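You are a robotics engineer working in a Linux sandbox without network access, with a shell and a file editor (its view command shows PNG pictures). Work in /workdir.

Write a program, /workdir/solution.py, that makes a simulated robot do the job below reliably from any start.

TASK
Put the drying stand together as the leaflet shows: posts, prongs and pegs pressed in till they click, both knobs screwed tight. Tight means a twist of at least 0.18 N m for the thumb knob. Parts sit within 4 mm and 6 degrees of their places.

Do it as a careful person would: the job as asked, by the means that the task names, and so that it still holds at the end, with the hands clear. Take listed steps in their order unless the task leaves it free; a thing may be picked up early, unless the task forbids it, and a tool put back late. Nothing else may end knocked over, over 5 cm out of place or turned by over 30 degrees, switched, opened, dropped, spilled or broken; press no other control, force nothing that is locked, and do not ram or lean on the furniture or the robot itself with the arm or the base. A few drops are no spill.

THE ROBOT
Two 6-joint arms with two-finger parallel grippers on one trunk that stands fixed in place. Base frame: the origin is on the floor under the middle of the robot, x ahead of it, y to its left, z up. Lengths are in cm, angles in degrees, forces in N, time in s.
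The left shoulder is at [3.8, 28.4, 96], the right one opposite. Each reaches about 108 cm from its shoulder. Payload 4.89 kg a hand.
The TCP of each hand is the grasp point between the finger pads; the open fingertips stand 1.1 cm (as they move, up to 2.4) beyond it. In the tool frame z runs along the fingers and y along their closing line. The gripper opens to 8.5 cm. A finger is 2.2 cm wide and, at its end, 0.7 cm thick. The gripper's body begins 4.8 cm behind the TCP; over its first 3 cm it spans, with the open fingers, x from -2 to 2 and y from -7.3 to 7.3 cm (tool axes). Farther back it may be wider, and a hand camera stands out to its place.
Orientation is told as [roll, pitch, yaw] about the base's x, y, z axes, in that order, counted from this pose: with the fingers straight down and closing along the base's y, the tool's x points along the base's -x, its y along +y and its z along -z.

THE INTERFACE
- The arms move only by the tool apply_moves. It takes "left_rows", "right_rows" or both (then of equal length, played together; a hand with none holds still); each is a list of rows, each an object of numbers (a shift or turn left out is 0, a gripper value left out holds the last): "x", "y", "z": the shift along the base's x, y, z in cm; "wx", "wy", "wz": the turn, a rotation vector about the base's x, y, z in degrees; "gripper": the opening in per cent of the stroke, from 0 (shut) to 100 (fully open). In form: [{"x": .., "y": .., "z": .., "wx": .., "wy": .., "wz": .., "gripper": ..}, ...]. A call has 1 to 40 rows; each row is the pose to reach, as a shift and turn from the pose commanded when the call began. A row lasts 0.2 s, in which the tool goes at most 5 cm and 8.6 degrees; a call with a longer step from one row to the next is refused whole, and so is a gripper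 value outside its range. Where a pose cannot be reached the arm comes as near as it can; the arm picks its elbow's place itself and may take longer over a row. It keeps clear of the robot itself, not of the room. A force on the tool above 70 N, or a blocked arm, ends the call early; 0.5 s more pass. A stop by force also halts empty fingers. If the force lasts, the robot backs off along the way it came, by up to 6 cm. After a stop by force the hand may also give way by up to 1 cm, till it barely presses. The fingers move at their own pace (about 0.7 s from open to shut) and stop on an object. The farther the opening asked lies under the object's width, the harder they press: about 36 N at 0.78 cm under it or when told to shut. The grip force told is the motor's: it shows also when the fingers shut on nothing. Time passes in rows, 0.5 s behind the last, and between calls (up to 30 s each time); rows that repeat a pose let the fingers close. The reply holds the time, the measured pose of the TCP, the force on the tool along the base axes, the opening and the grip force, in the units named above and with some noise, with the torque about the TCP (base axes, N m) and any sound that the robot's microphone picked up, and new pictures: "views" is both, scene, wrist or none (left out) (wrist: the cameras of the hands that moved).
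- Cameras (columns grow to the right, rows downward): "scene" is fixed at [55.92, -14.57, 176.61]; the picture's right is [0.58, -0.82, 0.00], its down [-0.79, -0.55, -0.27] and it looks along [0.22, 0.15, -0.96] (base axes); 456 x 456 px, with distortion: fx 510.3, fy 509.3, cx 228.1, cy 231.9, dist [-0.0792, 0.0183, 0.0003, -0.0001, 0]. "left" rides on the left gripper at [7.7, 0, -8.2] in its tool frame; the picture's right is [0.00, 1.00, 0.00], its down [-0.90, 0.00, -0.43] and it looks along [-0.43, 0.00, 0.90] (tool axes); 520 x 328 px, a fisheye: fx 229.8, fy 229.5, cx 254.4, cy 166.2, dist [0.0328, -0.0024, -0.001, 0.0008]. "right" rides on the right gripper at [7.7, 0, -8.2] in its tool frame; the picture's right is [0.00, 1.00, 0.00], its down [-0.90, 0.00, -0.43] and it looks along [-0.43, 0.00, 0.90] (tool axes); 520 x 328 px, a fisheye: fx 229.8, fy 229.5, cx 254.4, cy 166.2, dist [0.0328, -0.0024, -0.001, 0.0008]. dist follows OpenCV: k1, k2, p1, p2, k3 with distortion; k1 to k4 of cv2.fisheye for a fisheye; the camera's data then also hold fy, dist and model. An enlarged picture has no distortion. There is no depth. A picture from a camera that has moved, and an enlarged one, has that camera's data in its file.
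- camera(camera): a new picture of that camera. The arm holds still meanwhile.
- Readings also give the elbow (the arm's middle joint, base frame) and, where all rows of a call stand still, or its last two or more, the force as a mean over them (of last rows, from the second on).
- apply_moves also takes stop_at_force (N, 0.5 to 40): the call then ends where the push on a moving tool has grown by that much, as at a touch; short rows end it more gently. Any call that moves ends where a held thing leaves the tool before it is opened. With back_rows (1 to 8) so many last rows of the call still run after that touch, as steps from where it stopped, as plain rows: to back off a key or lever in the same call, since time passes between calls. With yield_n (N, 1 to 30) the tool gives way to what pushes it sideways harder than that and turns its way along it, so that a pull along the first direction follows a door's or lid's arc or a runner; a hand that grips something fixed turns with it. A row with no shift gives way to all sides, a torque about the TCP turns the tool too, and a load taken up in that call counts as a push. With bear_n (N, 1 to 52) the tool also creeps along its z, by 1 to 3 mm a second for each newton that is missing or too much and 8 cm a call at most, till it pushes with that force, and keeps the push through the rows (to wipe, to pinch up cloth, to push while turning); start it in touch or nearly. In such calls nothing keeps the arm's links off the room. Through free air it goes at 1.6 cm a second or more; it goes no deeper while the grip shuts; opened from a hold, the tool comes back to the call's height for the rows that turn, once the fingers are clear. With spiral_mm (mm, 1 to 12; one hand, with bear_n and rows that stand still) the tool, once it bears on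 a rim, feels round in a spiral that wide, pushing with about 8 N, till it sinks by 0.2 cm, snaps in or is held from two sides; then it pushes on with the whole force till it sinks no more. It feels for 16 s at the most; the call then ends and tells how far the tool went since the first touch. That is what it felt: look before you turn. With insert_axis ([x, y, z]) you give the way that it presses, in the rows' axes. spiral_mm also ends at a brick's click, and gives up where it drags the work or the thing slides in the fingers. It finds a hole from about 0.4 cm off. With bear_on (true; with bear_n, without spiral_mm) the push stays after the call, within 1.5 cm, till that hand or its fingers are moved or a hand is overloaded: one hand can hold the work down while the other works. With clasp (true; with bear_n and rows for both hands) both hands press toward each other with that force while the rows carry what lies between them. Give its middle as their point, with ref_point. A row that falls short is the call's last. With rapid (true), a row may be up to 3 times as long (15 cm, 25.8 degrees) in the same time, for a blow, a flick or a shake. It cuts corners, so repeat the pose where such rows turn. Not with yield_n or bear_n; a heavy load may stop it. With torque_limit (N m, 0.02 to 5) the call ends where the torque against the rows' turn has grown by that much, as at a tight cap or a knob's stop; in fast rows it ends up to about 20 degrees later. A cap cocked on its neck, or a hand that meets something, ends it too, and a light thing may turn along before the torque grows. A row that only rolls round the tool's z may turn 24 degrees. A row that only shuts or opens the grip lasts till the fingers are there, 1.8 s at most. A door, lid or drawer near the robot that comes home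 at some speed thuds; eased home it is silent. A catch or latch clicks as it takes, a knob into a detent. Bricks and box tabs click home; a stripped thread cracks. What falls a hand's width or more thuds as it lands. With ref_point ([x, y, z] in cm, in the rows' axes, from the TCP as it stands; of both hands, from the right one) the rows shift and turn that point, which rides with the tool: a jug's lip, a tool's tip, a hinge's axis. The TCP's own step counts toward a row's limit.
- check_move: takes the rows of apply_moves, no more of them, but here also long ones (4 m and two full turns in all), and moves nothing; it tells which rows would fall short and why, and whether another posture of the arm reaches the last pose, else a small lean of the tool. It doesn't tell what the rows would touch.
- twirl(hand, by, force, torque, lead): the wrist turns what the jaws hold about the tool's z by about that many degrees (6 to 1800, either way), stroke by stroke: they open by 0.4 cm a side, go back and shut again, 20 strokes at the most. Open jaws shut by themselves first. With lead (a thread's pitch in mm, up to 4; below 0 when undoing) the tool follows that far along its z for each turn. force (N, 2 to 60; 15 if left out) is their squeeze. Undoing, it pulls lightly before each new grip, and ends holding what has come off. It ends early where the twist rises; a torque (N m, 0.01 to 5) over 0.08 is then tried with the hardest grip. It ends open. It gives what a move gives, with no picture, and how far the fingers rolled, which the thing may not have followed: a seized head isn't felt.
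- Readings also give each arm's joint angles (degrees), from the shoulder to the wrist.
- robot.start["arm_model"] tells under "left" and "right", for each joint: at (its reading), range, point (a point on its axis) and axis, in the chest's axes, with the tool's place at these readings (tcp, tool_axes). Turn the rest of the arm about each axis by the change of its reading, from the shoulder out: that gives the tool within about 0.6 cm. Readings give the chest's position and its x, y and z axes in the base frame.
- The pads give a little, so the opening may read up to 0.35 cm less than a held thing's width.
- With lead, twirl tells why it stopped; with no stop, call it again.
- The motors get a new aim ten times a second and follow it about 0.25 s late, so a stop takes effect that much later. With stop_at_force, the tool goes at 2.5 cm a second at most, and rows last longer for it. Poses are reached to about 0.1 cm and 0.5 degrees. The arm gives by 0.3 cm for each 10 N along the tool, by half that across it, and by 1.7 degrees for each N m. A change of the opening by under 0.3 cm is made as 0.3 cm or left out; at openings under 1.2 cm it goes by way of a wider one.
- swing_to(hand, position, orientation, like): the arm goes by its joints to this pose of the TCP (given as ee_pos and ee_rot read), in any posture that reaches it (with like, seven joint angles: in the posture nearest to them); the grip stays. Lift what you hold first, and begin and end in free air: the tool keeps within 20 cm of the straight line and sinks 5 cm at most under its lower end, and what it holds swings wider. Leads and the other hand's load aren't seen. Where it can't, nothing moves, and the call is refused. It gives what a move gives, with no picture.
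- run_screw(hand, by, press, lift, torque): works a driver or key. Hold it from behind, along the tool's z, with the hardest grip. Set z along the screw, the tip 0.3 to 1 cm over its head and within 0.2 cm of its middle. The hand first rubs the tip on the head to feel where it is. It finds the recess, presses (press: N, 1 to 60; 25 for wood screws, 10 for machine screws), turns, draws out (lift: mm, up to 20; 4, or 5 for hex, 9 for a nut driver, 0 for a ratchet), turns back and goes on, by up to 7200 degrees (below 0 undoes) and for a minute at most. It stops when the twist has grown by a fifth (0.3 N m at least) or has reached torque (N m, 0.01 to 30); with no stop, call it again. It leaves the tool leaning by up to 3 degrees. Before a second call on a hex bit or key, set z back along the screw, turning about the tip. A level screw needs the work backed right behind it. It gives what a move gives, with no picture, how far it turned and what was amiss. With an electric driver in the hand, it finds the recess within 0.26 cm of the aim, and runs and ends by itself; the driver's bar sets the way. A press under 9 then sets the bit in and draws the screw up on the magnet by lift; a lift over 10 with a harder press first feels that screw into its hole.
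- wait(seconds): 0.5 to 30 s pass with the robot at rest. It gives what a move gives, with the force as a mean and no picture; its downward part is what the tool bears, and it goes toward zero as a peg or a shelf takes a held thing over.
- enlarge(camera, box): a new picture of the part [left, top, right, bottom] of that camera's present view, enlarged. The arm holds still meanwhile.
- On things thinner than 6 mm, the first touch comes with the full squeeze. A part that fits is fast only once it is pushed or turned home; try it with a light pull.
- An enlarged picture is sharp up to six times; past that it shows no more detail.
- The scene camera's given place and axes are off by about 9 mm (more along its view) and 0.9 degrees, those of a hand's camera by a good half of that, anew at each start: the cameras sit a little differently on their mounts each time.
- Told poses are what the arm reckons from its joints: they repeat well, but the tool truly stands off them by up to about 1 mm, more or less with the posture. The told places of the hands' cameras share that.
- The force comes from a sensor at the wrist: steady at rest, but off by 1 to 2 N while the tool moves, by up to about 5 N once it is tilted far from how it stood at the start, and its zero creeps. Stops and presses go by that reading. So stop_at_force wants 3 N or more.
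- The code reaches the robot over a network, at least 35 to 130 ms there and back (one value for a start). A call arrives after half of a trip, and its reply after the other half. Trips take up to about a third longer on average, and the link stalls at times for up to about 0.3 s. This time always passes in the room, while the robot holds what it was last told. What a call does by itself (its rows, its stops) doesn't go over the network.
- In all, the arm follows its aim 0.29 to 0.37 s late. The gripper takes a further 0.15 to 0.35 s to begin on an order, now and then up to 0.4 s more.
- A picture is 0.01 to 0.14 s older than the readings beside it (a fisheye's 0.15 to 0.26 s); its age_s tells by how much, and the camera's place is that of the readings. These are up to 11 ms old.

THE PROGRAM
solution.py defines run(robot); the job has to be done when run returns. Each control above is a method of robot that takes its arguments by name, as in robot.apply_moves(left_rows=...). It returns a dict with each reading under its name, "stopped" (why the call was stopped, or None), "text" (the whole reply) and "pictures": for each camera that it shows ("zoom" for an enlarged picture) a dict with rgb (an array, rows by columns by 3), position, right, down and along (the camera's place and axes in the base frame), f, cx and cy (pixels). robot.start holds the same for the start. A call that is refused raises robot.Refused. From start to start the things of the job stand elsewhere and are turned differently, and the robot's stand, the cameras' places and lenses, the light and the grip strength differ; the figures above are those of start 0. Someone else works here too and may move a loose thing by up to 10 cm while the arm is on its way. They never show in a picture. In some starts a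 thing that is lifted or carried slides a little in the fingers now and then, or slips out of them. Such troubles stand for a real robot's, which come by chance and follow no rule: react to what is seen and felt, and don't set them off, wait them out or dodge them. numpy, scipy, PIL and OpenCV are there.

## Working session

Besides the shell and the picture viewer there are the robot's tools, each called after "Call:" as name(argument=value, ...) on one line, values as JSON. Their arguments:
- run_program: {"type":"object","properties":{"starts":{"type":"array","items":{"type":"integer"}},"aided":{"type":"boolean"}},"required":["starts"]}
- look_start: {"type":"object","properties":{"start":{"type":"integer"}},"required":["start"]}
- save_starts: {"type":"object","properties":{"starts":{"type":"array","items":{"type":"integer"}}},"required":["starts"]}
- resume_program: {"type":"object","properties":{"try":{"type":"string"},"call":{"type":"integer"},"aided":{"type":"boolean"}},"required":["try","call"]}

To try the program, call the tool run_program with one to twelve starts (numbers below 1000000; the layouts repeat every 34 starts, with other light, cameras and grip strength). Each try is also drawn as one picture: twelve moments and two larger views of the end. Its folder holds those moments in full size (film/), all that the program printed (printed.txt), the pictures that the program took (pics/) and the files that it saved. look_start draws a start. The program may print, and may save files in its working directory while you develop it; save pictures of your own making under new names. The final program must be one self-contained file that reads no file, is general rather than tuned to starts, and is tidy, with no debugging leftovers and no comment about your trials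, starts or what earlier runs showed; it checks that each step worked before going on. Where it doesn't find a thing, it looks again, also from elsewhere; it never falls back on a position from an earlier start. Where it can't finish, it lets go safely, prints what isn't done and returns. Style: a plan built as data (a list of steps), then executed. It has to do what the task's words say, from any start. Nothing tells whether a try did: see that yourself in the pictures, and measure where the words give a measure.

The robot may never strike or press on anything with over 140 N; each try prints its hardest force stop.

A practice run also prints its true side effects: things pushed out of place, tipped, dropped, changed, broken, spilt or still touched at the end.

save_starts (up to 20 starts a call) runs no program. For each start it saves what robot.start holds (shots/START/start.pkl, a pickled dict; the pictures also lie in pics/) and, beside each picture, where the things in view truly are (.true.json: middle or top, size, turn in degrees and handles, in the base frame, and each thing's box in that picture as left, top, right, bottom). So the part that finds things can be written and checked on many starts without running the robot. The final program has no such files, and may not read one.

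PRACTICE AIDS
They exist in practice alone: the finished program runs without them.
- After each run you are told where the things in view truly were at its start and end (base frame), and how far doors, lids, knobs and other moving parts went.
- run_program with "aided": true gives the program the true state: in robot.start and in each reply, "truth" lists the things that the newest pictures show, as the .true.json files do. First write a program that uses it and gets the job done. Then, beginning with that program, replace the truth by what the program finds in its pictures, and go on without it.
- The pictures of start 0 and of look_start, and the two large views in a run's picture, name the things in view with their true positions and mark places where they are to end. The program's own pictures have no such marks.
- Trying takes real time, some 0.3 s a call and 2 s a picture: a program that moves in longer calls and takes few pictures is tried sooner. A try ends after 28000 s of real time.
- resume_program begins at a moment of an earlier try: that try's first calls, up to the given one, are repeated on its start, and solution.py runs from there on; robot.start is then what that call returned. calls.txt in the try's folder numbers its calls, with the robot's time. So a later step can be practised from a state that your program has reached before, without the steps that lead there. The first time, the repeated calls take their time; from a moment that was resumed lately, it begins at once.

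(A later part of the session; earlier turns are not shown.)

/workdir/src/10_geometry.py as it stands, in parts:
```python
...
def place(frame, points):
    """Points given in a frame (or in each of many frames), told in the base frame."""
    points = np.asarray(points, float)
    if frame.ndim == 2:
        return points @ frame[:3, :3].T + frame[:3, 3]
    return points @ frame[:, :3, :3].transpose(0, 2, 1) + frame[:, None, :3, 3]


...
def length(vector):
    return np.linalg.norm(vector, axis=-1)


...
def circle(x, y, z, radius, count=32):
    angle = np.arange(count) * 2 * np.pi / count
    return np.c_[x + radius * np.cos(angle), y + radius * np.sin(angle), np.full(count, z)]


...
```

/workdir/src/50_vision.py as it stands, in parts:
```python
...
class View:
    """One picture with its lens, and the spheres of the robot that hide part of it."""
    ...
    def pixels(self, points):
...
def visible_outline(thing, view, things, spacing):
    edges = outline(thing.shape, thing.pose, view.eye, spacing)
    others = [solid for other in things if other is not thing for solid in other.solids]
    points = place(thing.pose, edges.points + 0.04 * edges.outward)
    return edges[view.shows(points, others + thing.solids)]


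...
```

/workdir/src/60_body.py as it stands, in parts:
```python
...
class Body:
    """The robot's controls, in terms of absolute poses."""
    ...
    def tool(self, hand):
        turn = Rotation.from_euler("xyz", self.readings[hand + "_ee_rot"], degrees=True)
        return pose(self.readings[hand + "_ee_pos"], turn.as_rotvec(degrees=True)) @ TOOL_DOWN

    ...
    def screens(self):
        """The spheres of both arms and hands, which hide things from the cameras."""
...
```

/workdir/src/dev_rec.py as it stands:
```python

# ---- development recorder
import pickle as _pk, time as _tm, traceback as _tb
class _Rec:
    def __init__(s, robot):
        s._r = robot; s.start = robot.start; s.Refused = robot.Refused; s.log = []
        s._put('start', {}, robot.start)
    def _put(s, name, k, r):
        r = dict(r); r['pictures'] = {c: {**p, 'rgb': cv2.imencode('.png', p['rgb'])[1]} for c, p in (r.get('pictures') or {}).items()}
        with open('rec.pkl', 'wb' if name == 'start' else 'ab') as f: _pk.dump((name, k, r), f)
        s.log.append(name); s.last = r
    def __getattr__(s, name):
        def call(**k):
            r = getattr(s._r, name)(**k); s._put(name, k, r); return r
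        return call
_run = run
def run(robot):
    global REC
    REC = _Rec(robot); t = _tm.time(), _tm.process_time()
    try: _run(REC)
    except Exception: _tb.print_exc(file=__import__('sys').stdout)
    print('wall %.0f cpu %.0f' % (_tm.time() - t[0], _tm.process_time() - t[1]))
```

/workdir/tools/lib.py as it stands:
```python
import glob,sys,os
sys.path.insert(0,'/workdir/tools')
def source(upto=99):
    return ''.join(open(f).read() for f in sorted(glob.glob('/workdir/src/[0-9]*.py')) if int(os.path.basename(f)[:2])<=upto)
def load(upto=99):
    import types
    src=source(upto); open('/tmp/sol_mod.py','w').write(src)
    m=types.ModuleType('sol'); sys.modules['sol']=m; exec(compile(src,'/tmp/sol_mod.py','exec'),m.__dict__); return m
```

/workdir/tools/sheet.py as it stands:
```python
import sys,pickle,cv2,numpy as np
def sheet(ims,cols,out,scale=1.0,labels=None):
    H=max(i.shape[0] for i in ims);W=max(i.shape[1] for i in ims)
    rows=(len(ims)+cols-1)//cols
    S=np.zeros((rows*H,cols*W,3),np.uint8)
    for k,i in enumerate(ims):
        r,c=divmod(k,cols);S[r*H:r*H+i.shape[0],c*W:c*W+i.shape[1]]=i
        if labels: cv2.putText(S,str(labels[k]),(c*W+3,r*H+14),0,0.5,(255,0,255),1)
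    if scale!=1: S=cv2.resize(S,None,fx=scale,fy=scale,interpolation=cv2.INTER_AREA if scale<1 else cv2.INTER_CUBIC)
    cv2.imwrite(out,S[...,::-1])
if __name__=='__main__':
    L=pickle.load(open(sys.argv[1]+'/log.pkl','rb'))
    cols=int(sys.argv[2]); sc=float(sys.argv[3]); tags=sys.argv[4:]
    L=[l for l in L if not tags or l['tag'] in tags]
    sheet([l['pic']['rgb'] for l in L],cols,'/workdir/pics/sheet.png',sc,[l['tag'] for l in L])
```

Call:
run_program(starts=[1,2,4,6,8,10,13,15,17,22], aided=true)

```text
start 1: the program ran to its end; ended at 70 s after 40 calls; force stops 0; side effects: none; picture: runs/015_start1/film.png
truly, at the start (base frame, cm): drying stand base middle [81.2, 21.5, 76.1], turned -89.0 degrees; cloth rail middle [76.2, -16.5, 76.4], turned -90.0 degrees; chopstick holder middle [81.3, -6.5, 79.2], turned 180.0 degrees; wooden post middle [87.7, -4.0, 84.3], turned -90.0 degrees; thumb knob middle [81.7, -16.2, 75.8], turned -160.0 degrees; wooden post middle [87.7, -9.0, 84.3], turned -90.0 degrees; thumb knob middle [65.6, -12.8, 75.0], turned 133.0 degrees; bottle prong middle [87.7, -14.0, 82.6], turned 180.0 degrees; bottle prong middle [87.7, -19.0, 82.6], turned 180.0 degrees; glass peg middle [87.7, -24.0, 79.8], turned 180.0 degrees; glass peg middle [87.7, -29.0, 79.8], turned 180.0 degrees; parts board middle [82.5, -16.5, 75.3], turned -90.0 degrees; tea towel middle [99.6, 48.2, 75.7], its own corners [[103.4, 61.0, 74.1], [100.6, 51.7, 74.1], [88.6, 39.0, 74.1], [109.9, 42.6, 74.1]], 30% lying open; yellow t-shirt middle [98.5, -45.8, 77.2], its own corners (two of the hem, then the upper outer ends) [[97.9, -37.9, 74.1], [98.8, -45.2, 74.1], [88.6, -50.7, 74.1], [106.1, -40.4, 74.1]], the middle of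 its top edge [96.1, -54.2, 74.5], 20% lying open
truly, at the end (base frame, cm): drying stand base middle [81.2, 21.5, 76.1], turned -89.0 degrees; cloth rail middle [76.2, -16.5, 76.4], turned -90.0 degrees; chopstick holder middle [81.3, -6.5, 79.2], turned 180.0 degrees; wooden post middle [87.7, -4.0, 84.3], turned -90.0 degrees; thumb knob middle [81.7, -16.2, 75.8], turned -160.0 degrees; wooden post middle [87.7, -9.0, 84.3], turned -90.0 degrees; thumb knob middle [65.6, -12.8, 75.0], turned 133.0 degrees; bottle prong middle [87.7, -14.0, 82.6], turned 180.0 degrees; bottle prong middle [87.7, -19.0, 82.6], turned 180.0 degrees; glass peg middle [87.7, -24.0, 79.8], turned 180.0 degrees; glass peg middle [87.7, -29.0, 79.8], turned 180.0 degrees; parts board middle [82.5, -16.5, 75.3], turned -90.0 degrees; drying stand leaflet middle [110.5, -1.1, 87.3], turned -72.0 degrees
left 4 [array([ 80.,  27., 105.]), array([64., 26., 99.]), array([ 77.,  23., 106.]), array([ 78.,  17., 105.])]
right 4 [array([ 65.,  15., 105.]), array([68., 10., 99.]), array([ 63.,   6., 106.]), array([ 72.,   7., 105.])]
1
rail [np.float64(25.0), np.float64(25.0)]
knob [np.float64(25.0), np.float64(23.0)]
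knob [np.float64(21.0), np.float64(21.0)]
holder [np.float64(26.0), np.float64(24.0)]
wall 116 cpu 1

start 2: the program ran to its end; ended at 71 s after 40 calls; force stops 0; side effects: none; picture: runs/015_start2/film.png
truly, at the start (base frame, cm): drying stand base middle [80.6, 18.7, 76.1], turned 7.0 degrees; cloth rail middle [76.2, -16.5, 76.4], turned -90.0 degrees; chopstick holder middle [81.3, -6.5, 79.2], turned 180.0 degrees; wooden post middle [87.7, -4.0, 84.3], turned -90.0 degrees; thumb knob middle [69.7, -17.3, 75.0], turned 67.0 degrees; wooden post middle [87.7, -9.0, 84.3], turned -90.0 degrees; thumb knob middle [82.9, -17.0, 75.8], turned 115.0 degrees; bottle prong middle [87.7, -14.0, 82.6], turned 180.0 degrees; bottle prong middle [87.7, -19.0, 82.6], turned 180.0 degrees; glass peg middle [87.7, -24.0, 79.8], turned 180.0 degrees; glass peg middle [87.7, -29.0, 79.8], turned 180.0 degrees
truly, at the end (base frame, cm): drying stand base middle [80.6, 18.7, 76.1], turned 7.0 degrees; cloth rail middle [76.2, -16.5, 76.4], turned -90.0 degrees; chopstick holder middle [81.3, -6.5, 79.2], turned 180.0 degrees; wooden post middle [87.7, -4.0, 84.3], turned -90.0 degrees; thumb knob middle [69.7, -17.3, 75.0], turned 67.0 degrees; wooden post middle [87.7, -9.0, 84.3], turned -90.0 degrees; thumb knob middle [82.9, -17.0, 75.8], turned 115.0 degrees; bottle prong middle [87.7, -14.0, 82.6], turned 180.0 degrees; bottle prong middle [87.7, -19.0, 82.6], turned 180.0 degrees; glass peg middle [87.7, -24.0, 79.8], turned 180.0 degrees; glass peg middle [87.7, -29.0, 79.8], turned 180.0 degrees; parts board middle [82.5, -16.5, 75.3], turned -90.0 degrees; drying stand leaflet middle [112.3, 1.3, 87.3], turned -86.0 degrees
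left 4 [array([ 80.,  24., 105.]), array([64., 24., 99.]), array([ 76.,  20., 106.]), array([ 77.,  15., 105.])]
right 4 [array([ 68.,  15., 105.]), array([67.,  7., 99.]), array([ 63.,   5., 106.]), array([ 74.,   7., 105.])]
1
rail [np.float64(25.0), np.float64(25.0)]
knob [np.float64(21.0), np.float64(21.0)]
knob [np.float64(26.0), np.float64(22.0)]
holder [np.float64(26.0), np.float64(24.0)]
wall 117 cpu 1

start 4: the program ran to its end; ended at 67 s after 40 calls; force stops 0; side effects: none; picture: runs/015_start4/film.png
truly, at the start (base frame, cm): drying stand base middle [76.3, 39.6, 76.1], turned 103.0 degrees; cloth rail middle [70.9, -11.6, 74.6], turned -98.0 degrees; chopstick holder middle [74.9, 10.4, 79.2], turned -78.0 degrees; wooden post middle [87.7, 11.0, 84.3], turned -90.0 degrees; thumb knob middle [78.1, -11.5, 75.8], turned -165.0 degrees; wooden post middle [87.7, 6.0, 84.3], turned -90.0 degrees; thumb knob middle [83.2, -1.6, 75.8], turned 143.0 degrees; bottle prong middle [87.7, 1.0, 82.6], turned 180.0 degrees; bottle prong middle [87.7, -4.0, 82.6], turned 180.0 degrees; glass peg middle [87.7, -9.0, 79.8], turned 180.0 degrees; glass peg middle [87.7, -14.0, 79.8], turned 180.0 degrees; parts board middle [82.5, -1.5, 75.3], turned -90.0 degrees; yellow t-shirt middle [98.5, -30.8, 77.2], its own corners (two of the hem, then the upper outer ends) [[97.9, -22.9, 74.1], [98.8, -30.2, 74.1], [88.6, -35.7, 74.1], [106.1, -25.4, 74.1]], the middle of its top edge [96.1, -39.2, 74.5], 20% lying open
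truly, at the end (base frame, cm): drying stand base middle [76.3, 39.6, 76.1], turned 103.0 degrees; cloth rail middle [70.9, -11.6, 74.6], turned -98.0 degrees; chopstick holder middle [74.9, 10.4, 79.2], turned -78.0 degrees; wooden post middle [87.7, 11.0, 84.3], turned -90.0 degrees; thumb knob middle [78.1, -11.5, 75.8], turned -165.0 degrees; wooden post middle [87.7, 6.0, 84.3], turned -90.0 degrees; thumb knob middle [83.2, -1.6, 75.8], turned 143.0 degrees; bottle prong middle [87.7, 1.0, 82.6], turned 180.0 degrees; bottle prong middle [87.7, -4.0, 82.6], turned 180.0 degrees; glass peg middle [87.7, -9.0, 79.8], turned 180.0 degrees; glass peg middle [87.7, -14.0, 79.8], turned 180.0 degrees; parts board middle [82.5, -1.5, 75.3], turned -90.0 degrees; drying stand leaflet middle [111.9, 23.2, 87.3], turned -71.0 degrees
left 4 [array([ 74.,  45., 105.]), array([59., 40., 99.]), array([ 78.,  40., 106.]), array([ 74.,  35., 105.])]
right 4 [array([ 57.,  25., 105.]), array([63., 25., 99.]), array([ 54.,  14., 106.]), array([ 64.,  18., 105.])]
1
rail [np.float64(25.0), np.float64(25.0)]
knob [np.float64(21.0), np.float64(21.0)]
knob [np.float64(26.0), np.float64(22.0)]
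holder [np.float64(24.0), np.float64(24.0)]
wall 105 cpu 1

start 6: the program ran to its end; ended at 70 s after 40 calls; force stops 0; side effects: none; picture: runs/015_start6/film.png
truly, at the start (base frame, cm): drying stand base middle [81.6, 27.0, 76.1], turned 3.0 degrees; cloth rail middle [76.2, -11.5, 76.4], turned -90.0 degrees; chopstick holder middle [81.3, -1.5, 79.2], turned 180.0 degrees; wooden post middle [87.7, 1.0, 84.3], turned -90.0 degrees; thumb knob middle [71.3, -18.9, 75.0], turned 46.0 degrees; wooden post middle [87.7, -4.0, 84.3], turned -90.0 degrees; thumb knob middle [80.3, -13.6, 75.8], turned -105.0 degrees; bottle prong middle [87.7, -9.0, 82.6], turned 180.0 degrees; bottle prong middle [87.7, -14.0, 82.6], turned 180.0 degrees; glass peg middle [87.7, -19.0, 79.8], turned 180.0 degrees; glass peg middle [87.7, -24.0, 79.8], turned 180.0 degrees
truly, at the end (base frame, cm): drying stand base middle [81.6, 27.0, 76.1], turned 3.0 degrees; cloth rail middle [76.2, -11.5, 76.4], turned -90.0 degrees; chopstick holder middle [81.3, -1.5, 79.2], turned 180.0 degrees; wooden post middle [87.7, 1.0, 84.3], turned -90.0 degrees; thumb knob middle [71.3, -18.9, 75.0], turned 46.0 degrees; wooden post middle [87.7, -4.0, 84.3], turned -90.0 degrees; thumb knob middle [80.3, -13.6, 75.8], turned -105.0 degrees; bottle prong middle [87.7, -9.0, 82.6], turned 180.0 degrees; bottle prong middle [87.7, -14.0, 82.6], turned 180.0 degrees; glass peg middle [87.7, -19.0, 79.8], turned 180.0 degrees; glass peg middle [87.7, -24.0, 79.8], turned 180.0 degrees; parts board middle [82.5, -11.5, 75.3], turned -90.0 degrees; drying stand leaflet middle [114.4, 14.0, 87.3], turned -80.0 degrees
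left 4 [array([ 80.,  32., 105.]), array([64., 31., 99.]), array([ 80.,  27., 106.]), array([ 78.,  23., 105.])]
right 4 [array([ 63.,  17., 105.]), array([69., 15., 99.]), array([ 61.,   8., 106.]), array([ 70.,  10., 105.])]
1
rail [np.float64(25.0), np.float64(25.0)]
knob [np.float64(21.0), np.float64(21.0)]
knob [np.float64(23.0), np.float64(21.0)]
holder [np.float64(26.0), np.float64(24.0)]
wall 107 cpu 1

start 8: the program ran to its end; ended at 70 s after 40 calls; force stops 0; side effects: none; picture: runs/015_start8/film.png
truly, at the start (base frame, cm): drying stand base middle [83.2, 25.5, 76.1], turned -91.0 degrees; cloth rail middle [75.3, -23.3, 76.1], turned -93.0 degrees; chopstick holder middle [82.4, -2.5, 79.2], turned 79.0 degrees; wooden post middle [87.7, 1.0, 84.3], turned -90.0 degrees; thumb knob middle [83.3, -13.5, 75.8], turned -65.0 degrees; wooden post middle [87.7, -4.0, 84.3], turned -90.0 degrees; thumb knob middle [81.7, -23.5, 75.8], turned 180.0 degrees; bottle prong middle [87.7, -9.0, 82.6], turned 180.0 degrees; bottle prong middle [87.7, -14.0, 82.6], turned 180.0 degrees; glass peg middle [87.7, -19.0, 79.8], turned 180.0 degrees; glass peg middle [87.7, -24.0, 79.8], turned 180.0 degrees; parts board middle [82.5, -11.5, 75.3], turned -90.0 degrees
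truly, at the end (base frame, cm): drying stand base middle [83.2, 25.5, 76.1], turned -91.0 degrees; cloth rail middle [75.3, -23.3, 76.1], turned -93.0 degrees; chopstick holder middle [82.4, -2.5, 79.2], turned 79.0 degrees; wooden post middle [87.7, 1.0, 84.3], turned -90.0 degrees; thumb knob middle [83.3, -13.5, 75.8], turned -65.0 degrees; wooden post middle [87.7, -4.0, 84.3], turned -90.0 degrees; thumb knob middle [81.7, -23.5, 75.8], turned 180.0 degrees; bottle prong middle [87.7, -9.0, 82.6], turned 180.0 degrees; bottle prong middle [87.7, -14.0, 82.6], turned 180.0 degrees; glass peg middle [87.7, -19.0, 79.8], turned 180.0 degrees; glass peg middle [87.7, -24.0, 79.8], turned 180.0 degrees; parts board middle [82.5, -11.5, 75.3], turned -90.0 degrees; drying stand leaflet middle [110.5, 15.0, 87.3], turned -91.0 degrees
left 4 [array([ 82.,  31., 105.]), array([66., 29., 99.]), array([ 79.,  26., 106.]), array([ 80.,  21., 105.])]
right 4 [array([ 65.,  16., 105.]), array([70., 14., 99.]), array([ 62.,   7., 106.]), array([ 71.,   8., 105.])]
1
rail [np.float64(25.0), np.float64(25.0)]
knob [np.float64(27.0), np.float64(22.0)]
knob [np.float64(21.0), np.float64(21.0)]
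holder [np.float64(26.0), np.float64(26.0)]
wall 107 cpu 1

start 10: the program ran to its end; ended at 68 s after 40 calls; force stops 0; side effects: none; picture: runs/015_start10/film.png
truly, at the start (base frame, cm): drying stand base middle [87.8, 14.3, 76.1], turned -90.0 degrees; cloth rail middle [75.1, -21.6, 75.0], turned 102.0 degrees; chopstick holder middle [86.3, -11.5, 79.2], turned -180.0 degrees; wooden post middle [92.7, -9.0, 84.3], turned -90.0 degrees; thumb knob middle [83.1, -20.9, 75.8], turned -107.0 degrees; wooden post middle [92.7, -14.0, 84.3], turned -90.0 degrees; thumb knob middle [84.0, -34.6, 75.8], turned -91.0 degrees; bottle prong middle [92.7, -19.0, 82.6], turned -180.0 degrees; bottle prong middle [92.7, -24.0, 82.6], turned -180.0 degrees; glass peg middle [92.7, -29.0, 79.8], turned -180.0 degrees; glass peg middle [92.7, -34.0, 79.8], turned -180.0 degrees
truly, at the end (base frame, cm): drying stand base middle [87.8, 14.3, 76.1], turned -90.0 degrees; cloth rail middle [75.1, -21.6, 75.0], turned 102.0 degrees; chopstick holder middle [86.3, -11.5, 79.2], turned -180.0 degrees; wooden post middle [92.7, -9.0, 84.3], turned -90.0 degrees; thumb knob middle [83.1, -20.9, 75.8], turned -107.0 degrees; wooden post middle [92.7, -14.0, 84.3], turned -90.0 degrees; thumb knob middle [84.0, -34.6, 75.8], turned -91.0 degrees; bottle prong middle [92.7, -19.0, 82.6], turned -180.0 degrees; bottle prong middle [92.7, -24.0, 82.6], turned -180.0 degrees; glass peg middle [92.7, -29.0, 79.8], turned -180.0 degrees; glass peg middle [92.7, -34.0, 79.8], turned -180.0 degrees; parts board middle [87.5, -21.5, 75.3], turned -90.0 degrees; drying stand leaflet middle [116.5, 3.2, 87.3], turned -101.0 degrees
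left 4 [array([ 85.,  20., 105.]), array([71., 20., 99.]), array([ 76.,  18., 106.]), array([ 82.,  11., 105.])]
right 4 [array([ 72.,   9., 105.]), array([73.,  4., 99.]), array([ 68.,   1., 106.]), array([ 77.,   1., 105.])]
1
rail [np.float64(25.0), np.float64(25.0)]
knob [np.float64(21.0), np.float64(21.0)]
knob [np.float64(21.0), np.float64(21.0)]
holder [np.float64(26.0), np.float64(24.0)]
wall 101 cpu 1

start 13: the program ran to its end; ended at 69 s after 40 calls; force stops 0; side effects: none; picture: runs/015_start13/film.png
truly, at the start (base frame, cm): drying stand base middle [76.1, 28.9, 76.1], turned -94.0 degrees; cloth rail middle [71.9, -13.9, 75.1], turned -86.0 degrees; chopstick holder middle [81.3, -1.5, 79.2], turned 180.0 degrees; wooden post middle [87.7, 1.0, 84.3], turned -90.0 degrees; thumb knob middle [82.5, -7.3, 75.8], turned -77.0 degrees; wooden post middle [87.7, -4.0, 84.3], turned -90.0 degrees; thumb knob middle [80.8, -21.8, 75.8], turned -153.0 degrees; bottle prong middle [87.7, -9.0, 82.6], turned 180.0 degrees; bottle prong middle [87.7, -14.0, 82.6], turned 180.0 degrees; glass peg middle [87.7, -19.0, 79.8], turned 180.0 degrees; glass peg middle [87.7, -24.0, 79.8], turned 180.0 degrees; parts board middle [82.5, -11.5, 75.3], turned -90.0 degrees; yellow t-shirt middle [98.5, -40.8, 77.2], its own corners (two of the hem, then the upper outer ends) [[97.9, -32.9, 74.1], [98.8, -40.2, 74.1], [88.6, -45.7, 74.1], [106.1, -35.4, 74.1]], the middle of its top edge [96.1, -49.2, 74.5], 20% lying open
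truly, at the end (base frame, cm): drying stand base middle [76.1, 28.9, 76.1], turned -94.0 degrees; cloth rail middle [71.9, -13.9, 75.1], turned -86.0 degrees; chopstick holder middle [81.3, -1.5, 79.2], turned 180.0 degrees; wooden post middle [87.7, 1.0, 84.3], turned -90.0 degrees; thumb knob middle [82.5, -7.3, 75.8], turned -77.0 degrees; wooden post middle [87.7, -4.0, 84.3], turned -90.0 degrees; thumb knob middle [80.8, -21.8, 75.8], turned -153.0 degrees; bottle prong middle [87.7, -9.0, 82.6], turned 180.0 degrees; bottle prong middle [87.7, -14.0, 82.6], turned 180.0 degrees; glass peg middle [87.7, -19.0, 79.8], turned 180.0 degrees; glass peg middle [87.7, -24.0, 79.8], turned 180.0 degrees; parts board middle [82.5, -11.5, 75.3], turned -90.0 degrees; drying stand leaflet middle [112.1, 13.2, 87.3], turned -80.0 degrees
left 4 [array([ 75.,  34., 105.]), array([59., 32., 99.]), array([ 78.,  29., 106.]), array([ 73.,  25., 105.])]
right 4 [array([ 61.,  21., 105.]), array([64., 16., 99.]), array([ 58.,  10., 106.]), array([ 68.,  14., 105.])]
1
rail [np.float64(25.0), np.float64(25.0)]
knob [np.float64(26.0), np.float64(22.0)]
knob [np.float64(21.0), np.float64(21.0)]
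holder [np.float64(26.0), np.float64(24.0)]
wall 102 cpu 1

start 15: the program ran to its end; ended at 73 s after 40 calls; force stops 0; side effects: none; picture: runs/015_start15/film.png
truly, at the start (base frame, cm): drying stand base middle [87.6, 14.0, 76.1], turned -94.0 degrees; cloth rail middle [81.2, -21.5, 76.4], turned -90.0 degrees; chopstick holder middle [86.3, -11.5, 79.2], turned 180.0 degrees; wooden post middle [92.7, -9.0, 84.3], turned -90.0 degrees; thumb knob middle [73.8, -29.4, 75.0], turned -75.0 degrees; wooden post middle [92.7, -14.0, 84.3], turned -90.0 degrees; thumb knob middle [88.2, -17.9, 75.8], turned -18.0 degrees; bottle prong middle [92.7, -19.0, 82.6], turned 180.0 degrees; bottle prong middle [92.7, -24.0, 82.6], turned 180.0 degrees; glass peg middle [92.7, -29.0, 79.8], turned 180.0 degrees; glass peg middle [92.7, -34.0, 79.8], turned 180.0 degrees
truly, at the end (base frame, cm): drying stand base middle [87.6, 14.0, 76.1], turned -94.0 degrees; cloth rail middle [81.2, -21.5, 76.4], turned -90.0 degrees; chopstick holder middle [86.3, -11.5, 79.2], turned 180.0 degrees; wooden post middle [92.7, -9.0, 84.3], turned -90.0 degrees; thumb knob middle [73.8, -29.4, 75.0], turned -75.0 degrees; wooden post middle [92.7, -14.0, 84.3], turned -90.0 degrees; thumb knob middle [88.2, -17.9, 75.8], turned -18.0 degrees; bottle prong middle [92.7, -19.0, 82.6], turned 180.0 degrees; bottle prong middle [92.7, -24.0, 82.6], turned 180.0 degrees; glass peg middle [92.7, -29.0, 79.8], turned 180.0 degrees; glass peg middle [92.7, -34.0, 79.8], turned 180.0 degrees; parts board middle [87.5, -21.5, 75.3], turned -90.0 degrees; drying stand leaflet middle [118.6, 2.3, 87.3], turned -78.0 degrees
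left 4 [array([ 85.,  20., 105.]), array([71., 20., 99.]), array([ 76.,  18., 106.]), array([ 82.,  11., 105.])]
right 4 [array([ 71.,   9., 105.]), array([73.,  4., 99.]), array([ 68.,   0., 106.]), array([ 77.,   0., 105.])]
1
rail [np.float64(25.0), np.float64(25.0)]
knob [np.float64(21.0), np.float64(21.0)]
knob [np.float64(27.0), np.float64(24.0)]
holder [np.float64(26.0), np.float64(24.0)]
wall 109 cpu 2

start 17: the program ran to its end; ended at 69 s after 40 calls; force stops 0; side effects: none; picture: runs/015_start17/film.png
truly, at the start (base frame, cm): drying stand base middle [76.3, 37.7, 76.1], turned 105.0 degrees; cloth rail middle [70.7, -13.7, 74.6], turned -83.0 degrees; chopstick holder middle [80.3, 9.7, 79.2], turned -163.0 degrees; wooden post middle [87.7, 11.0, 84.3], turned -90.0 degrees; thumb knob middle [77.5, -15.5, 75.8], turned -18.0 degrees; wooden post middle [87.7, 6.0, 84.3], turned -90.0 degrees; thumb knob middle [82.8, -17.6, 75.6], turned 119.0 degrees; bottle prong middle [87.7, 1.0, 82.6], turned 180.0 degrees; bottle prong middle [87.7, -4.0, 82.6], turned 180.0 degrees; glass peg middle [87.7, -9.0, 79.8], turned 180.0 degrees; glass peg middle [87.7, -14.0, 79.8], turned 180.0 degrees
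truly, at the end (base frame, cm): drying stand base middle [76.3, 37.7, 76.1], turned 105.0 degrees; cloth rail middle [70.7, -13.7, 74.6], turned -83.0 degrees; chopstick holder middle [80.3, 9.7, 79.2], turned -163.0 degrees; wooden post middle [87.7, 11.0, 84.3], turned -90.0 degrees; thumb knob middle [77.5, -15.5, 75.8], turned -18.0 degrees; wooden post middle [87.7, 6.0, 84.3], turned -90.0 degrees; thumb knob middle [82.8, -17.6, 75.6], turned 119.0 degrees; bottle prong middle [87.7, 1.0, 82.6], turned 180.0 degrees; bottle prong middle [87.7, -4.0, 82.6], turned 180.0 degrees; glass peg middle [87.7, -9.0, 79.8], turned 180.0 degrees; glass peg middle [87.7, -14.0, 79.8], turned 180.0 degrees; parts board middle [82.5, -1.5, 75.3], turned -90.0 degrees; drying stand leaflet middle [113.2, 21.5, 87.3], turned -99.0 degrees
left 4 [array([ 74.,  43., 105.]), array([59., 39., 99.]), array([ 78.,  38., 106.]), array([ 74.,  33., 105.])]
right 4 [array([ 57.,  23., 105.]), array([65., 24., 99.]), array([ 55.,  14., 105.]), array([ 64.,  16., 105.])]
1
rail [np.float64(25.0), np.float64(25.0)]
knob [np.float64(21.0), np.float64(21.0)]
knob [np.float64(21.0), np.float64(23.0)]
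holder [np.float64(25.0), np.float64(25.0)]
wall 111 cpu 1

start 22: the program ran to its end; ended at 70 s after 40 calls; force stops 0; side effects: none; picture: runs/015_start22/film.png
truly, at the start (base frame, cm): drying stand base middle [80.8, 7.4, 76.1], turned -2.0 degrees; cloth rail middle [72.0, -32.3, 75.2], turned -111.0 degrees; chopstick holder middle [76.7, -6.9, 79.2], turned 16.0 degrees; wooden post middle [87.7, -9.0, 84.3], turned -90.0 degrees; thumb knob middle [82.1, -23.2, 75.8], turned -87.0 degrees; wooden post middle [87.7, -14.0, 84.3], turned -90.0 degrees; thumb knob middle [83.3, -35.9, 75.8], turned 115.0 degrees; bottle prong middle [87.7, -19.0, 82.6], turned 180.0 degrees; bottle prong middle [87.7, -24.0, 82.6], turned -180.0 degrees; glass peg middle [87.7, -29.0, 79.8], turned -180.0 degrees; glass peg middle [87.7, -34.0, 79.8], turned -180.0 degrees
truly, at the end (base frame, cm): drying stand base middle [80.8, 7.4, 76.1], turned -2.0 degrees; cloth rail middle [72.0, -32.3, 75.2], turned -111.0 degrees; chopstick holder middle [76.7, -6.9, 79.2], turned 16.0 degrees; wooden post middle [87.7, -9.0, 84.3], turned -90.0 degrees; thumb knob middle [82.1, -23.2, 75.8], turned -87.0 degrees; wooden post middle [87.7, -14.0, 84.3], turned -90.0 degrees; thumb knob middle [83.3, -35.9, 75.8], turned 115.0 degrees; bottle prong middle [87.7, -19.0, 82.6], turned 180.0 degrees; bottle prong middle [87.7, -24.0, 82.6], turned -180.0 degrees; glass peg middle [87.7, -29.0, 79.8], turned -180.0 degrees; glass peg middle [87.7, -34.0, 79.8], turned -180.0 degrees; parts board middle [82.5, -21.5, 75.3], turned -90.0 degrees; drying stand leaflet middle [113.6, 5.2, 87.3], turned -89.0 degrees
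left 4 [array([ 81.,  13., 105.]), array([65., 15., 99.]), array([ 73.,  11., 106.]), array([ 77.,   4., 105.])]
right 4 [array([ 73.,   8., 105.]), array([66., -3., 99.]), array([ 67.,  -2., 106.]), array([ 78.,  -0., 105.])]
1
rail [np.float64(25.0), np.float64(25.0)]
knob [np.float64(22.0), np.float64(22.0)]
knob [np.float64(21.0), np.float64(21.0)]
holder [np.float64(24.0), np.float64(24.0)]
wall 116 cpu 1
```

```bash
cd /workdir
cat > tools/rec.py <<'EOF'
from lib import *
import pickle,cv2,numpy as np
from sheet import sheet
def records(d):
    out=[]
    with open(d+'/rec.pkl','rb') as f:
        while True:
            try: n,k,r=pickle.load(f)
            except EOFError: return out
            for p in r['pictures'].values(): p['rgb']=cv2.imdecode(p['rgb'],1)
            out.append((n,k,r))
def views(S,d):
    """all pictures of a run as Views (index, cam, view, reply)"""
    R=records(d); rb=type('R',(),{'start':R[0][2]}); b=S.Body(rb); V=[]
    for i,(n,k,r) in enumerate(R[1:],1):
        if 'left_ee_pos' in r: b.readings=r
        for c,p in r['pictures'].items():
            cam=k.get('camera',c); v=S.View(p,b.cameras[cam],b.screens()); v.rgb=p['rgb']; v.cam=cam; v.index=i; v.truth=r.get('truth'); v.tools={h:b.tool(h) for h in S.HANDS}; V.append(v)
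    return b,V
def overlay(S,v,things,only=None,scale=1,col=(255,0,255),crop=None):
    im=cv2.resize(v.rgb,None,fx=scale,fy=scale,interpolation=cv2.INTER_CUBIC); U=[]
    for t in only or things:
        far=S.length(t.middle-v.eye)
        e=S.visible_outline(t,v,things,max(5*far/v.focal[0]/scale,t.shape.girth/200))
        if len(e):
            u=(v.pixels(S.place(t.pose,e.points))+.5)*scale-.5; U.append(u)
            for x,y in u: cv2.circle(im,(int(round(x)),int(round(y))),0,col,-1)
    if crop and U:
        c=np.vstack(U); c=((c.min(0)+c.max(0))/2).astype(int); x=max(0,min(c[0]-crop//2,im.shape[1]-crop)); y=max(0,min(c[1]-crop//2,im.shape[0]-crop)); im=im[y:y+crop,x:x+crop]
    return im
EOF
cat > tools/t3.py <<'EOF'
from rec import *
S=load(70)
b,V=views(S,'/workdir/runs/015_start10')
sheet([v.rgb for v in V[1:]],5,'/workdir/pics/sheet.png',0.7,[v.cam[0]+str(i+1) for i,v in enumerate(V[1:])])
print({k:c.grey for k,c in b.cameras.items()})
EOF
python3 tools/t3.py
```

```text
{'left': array([0.08234759, 0.09329206], dtype=float32), 'right': array([0.07756116, 0.09114962], dtype=float32), 'scene': array([0.09935372, 0.10667766], dtype=float32)}
```

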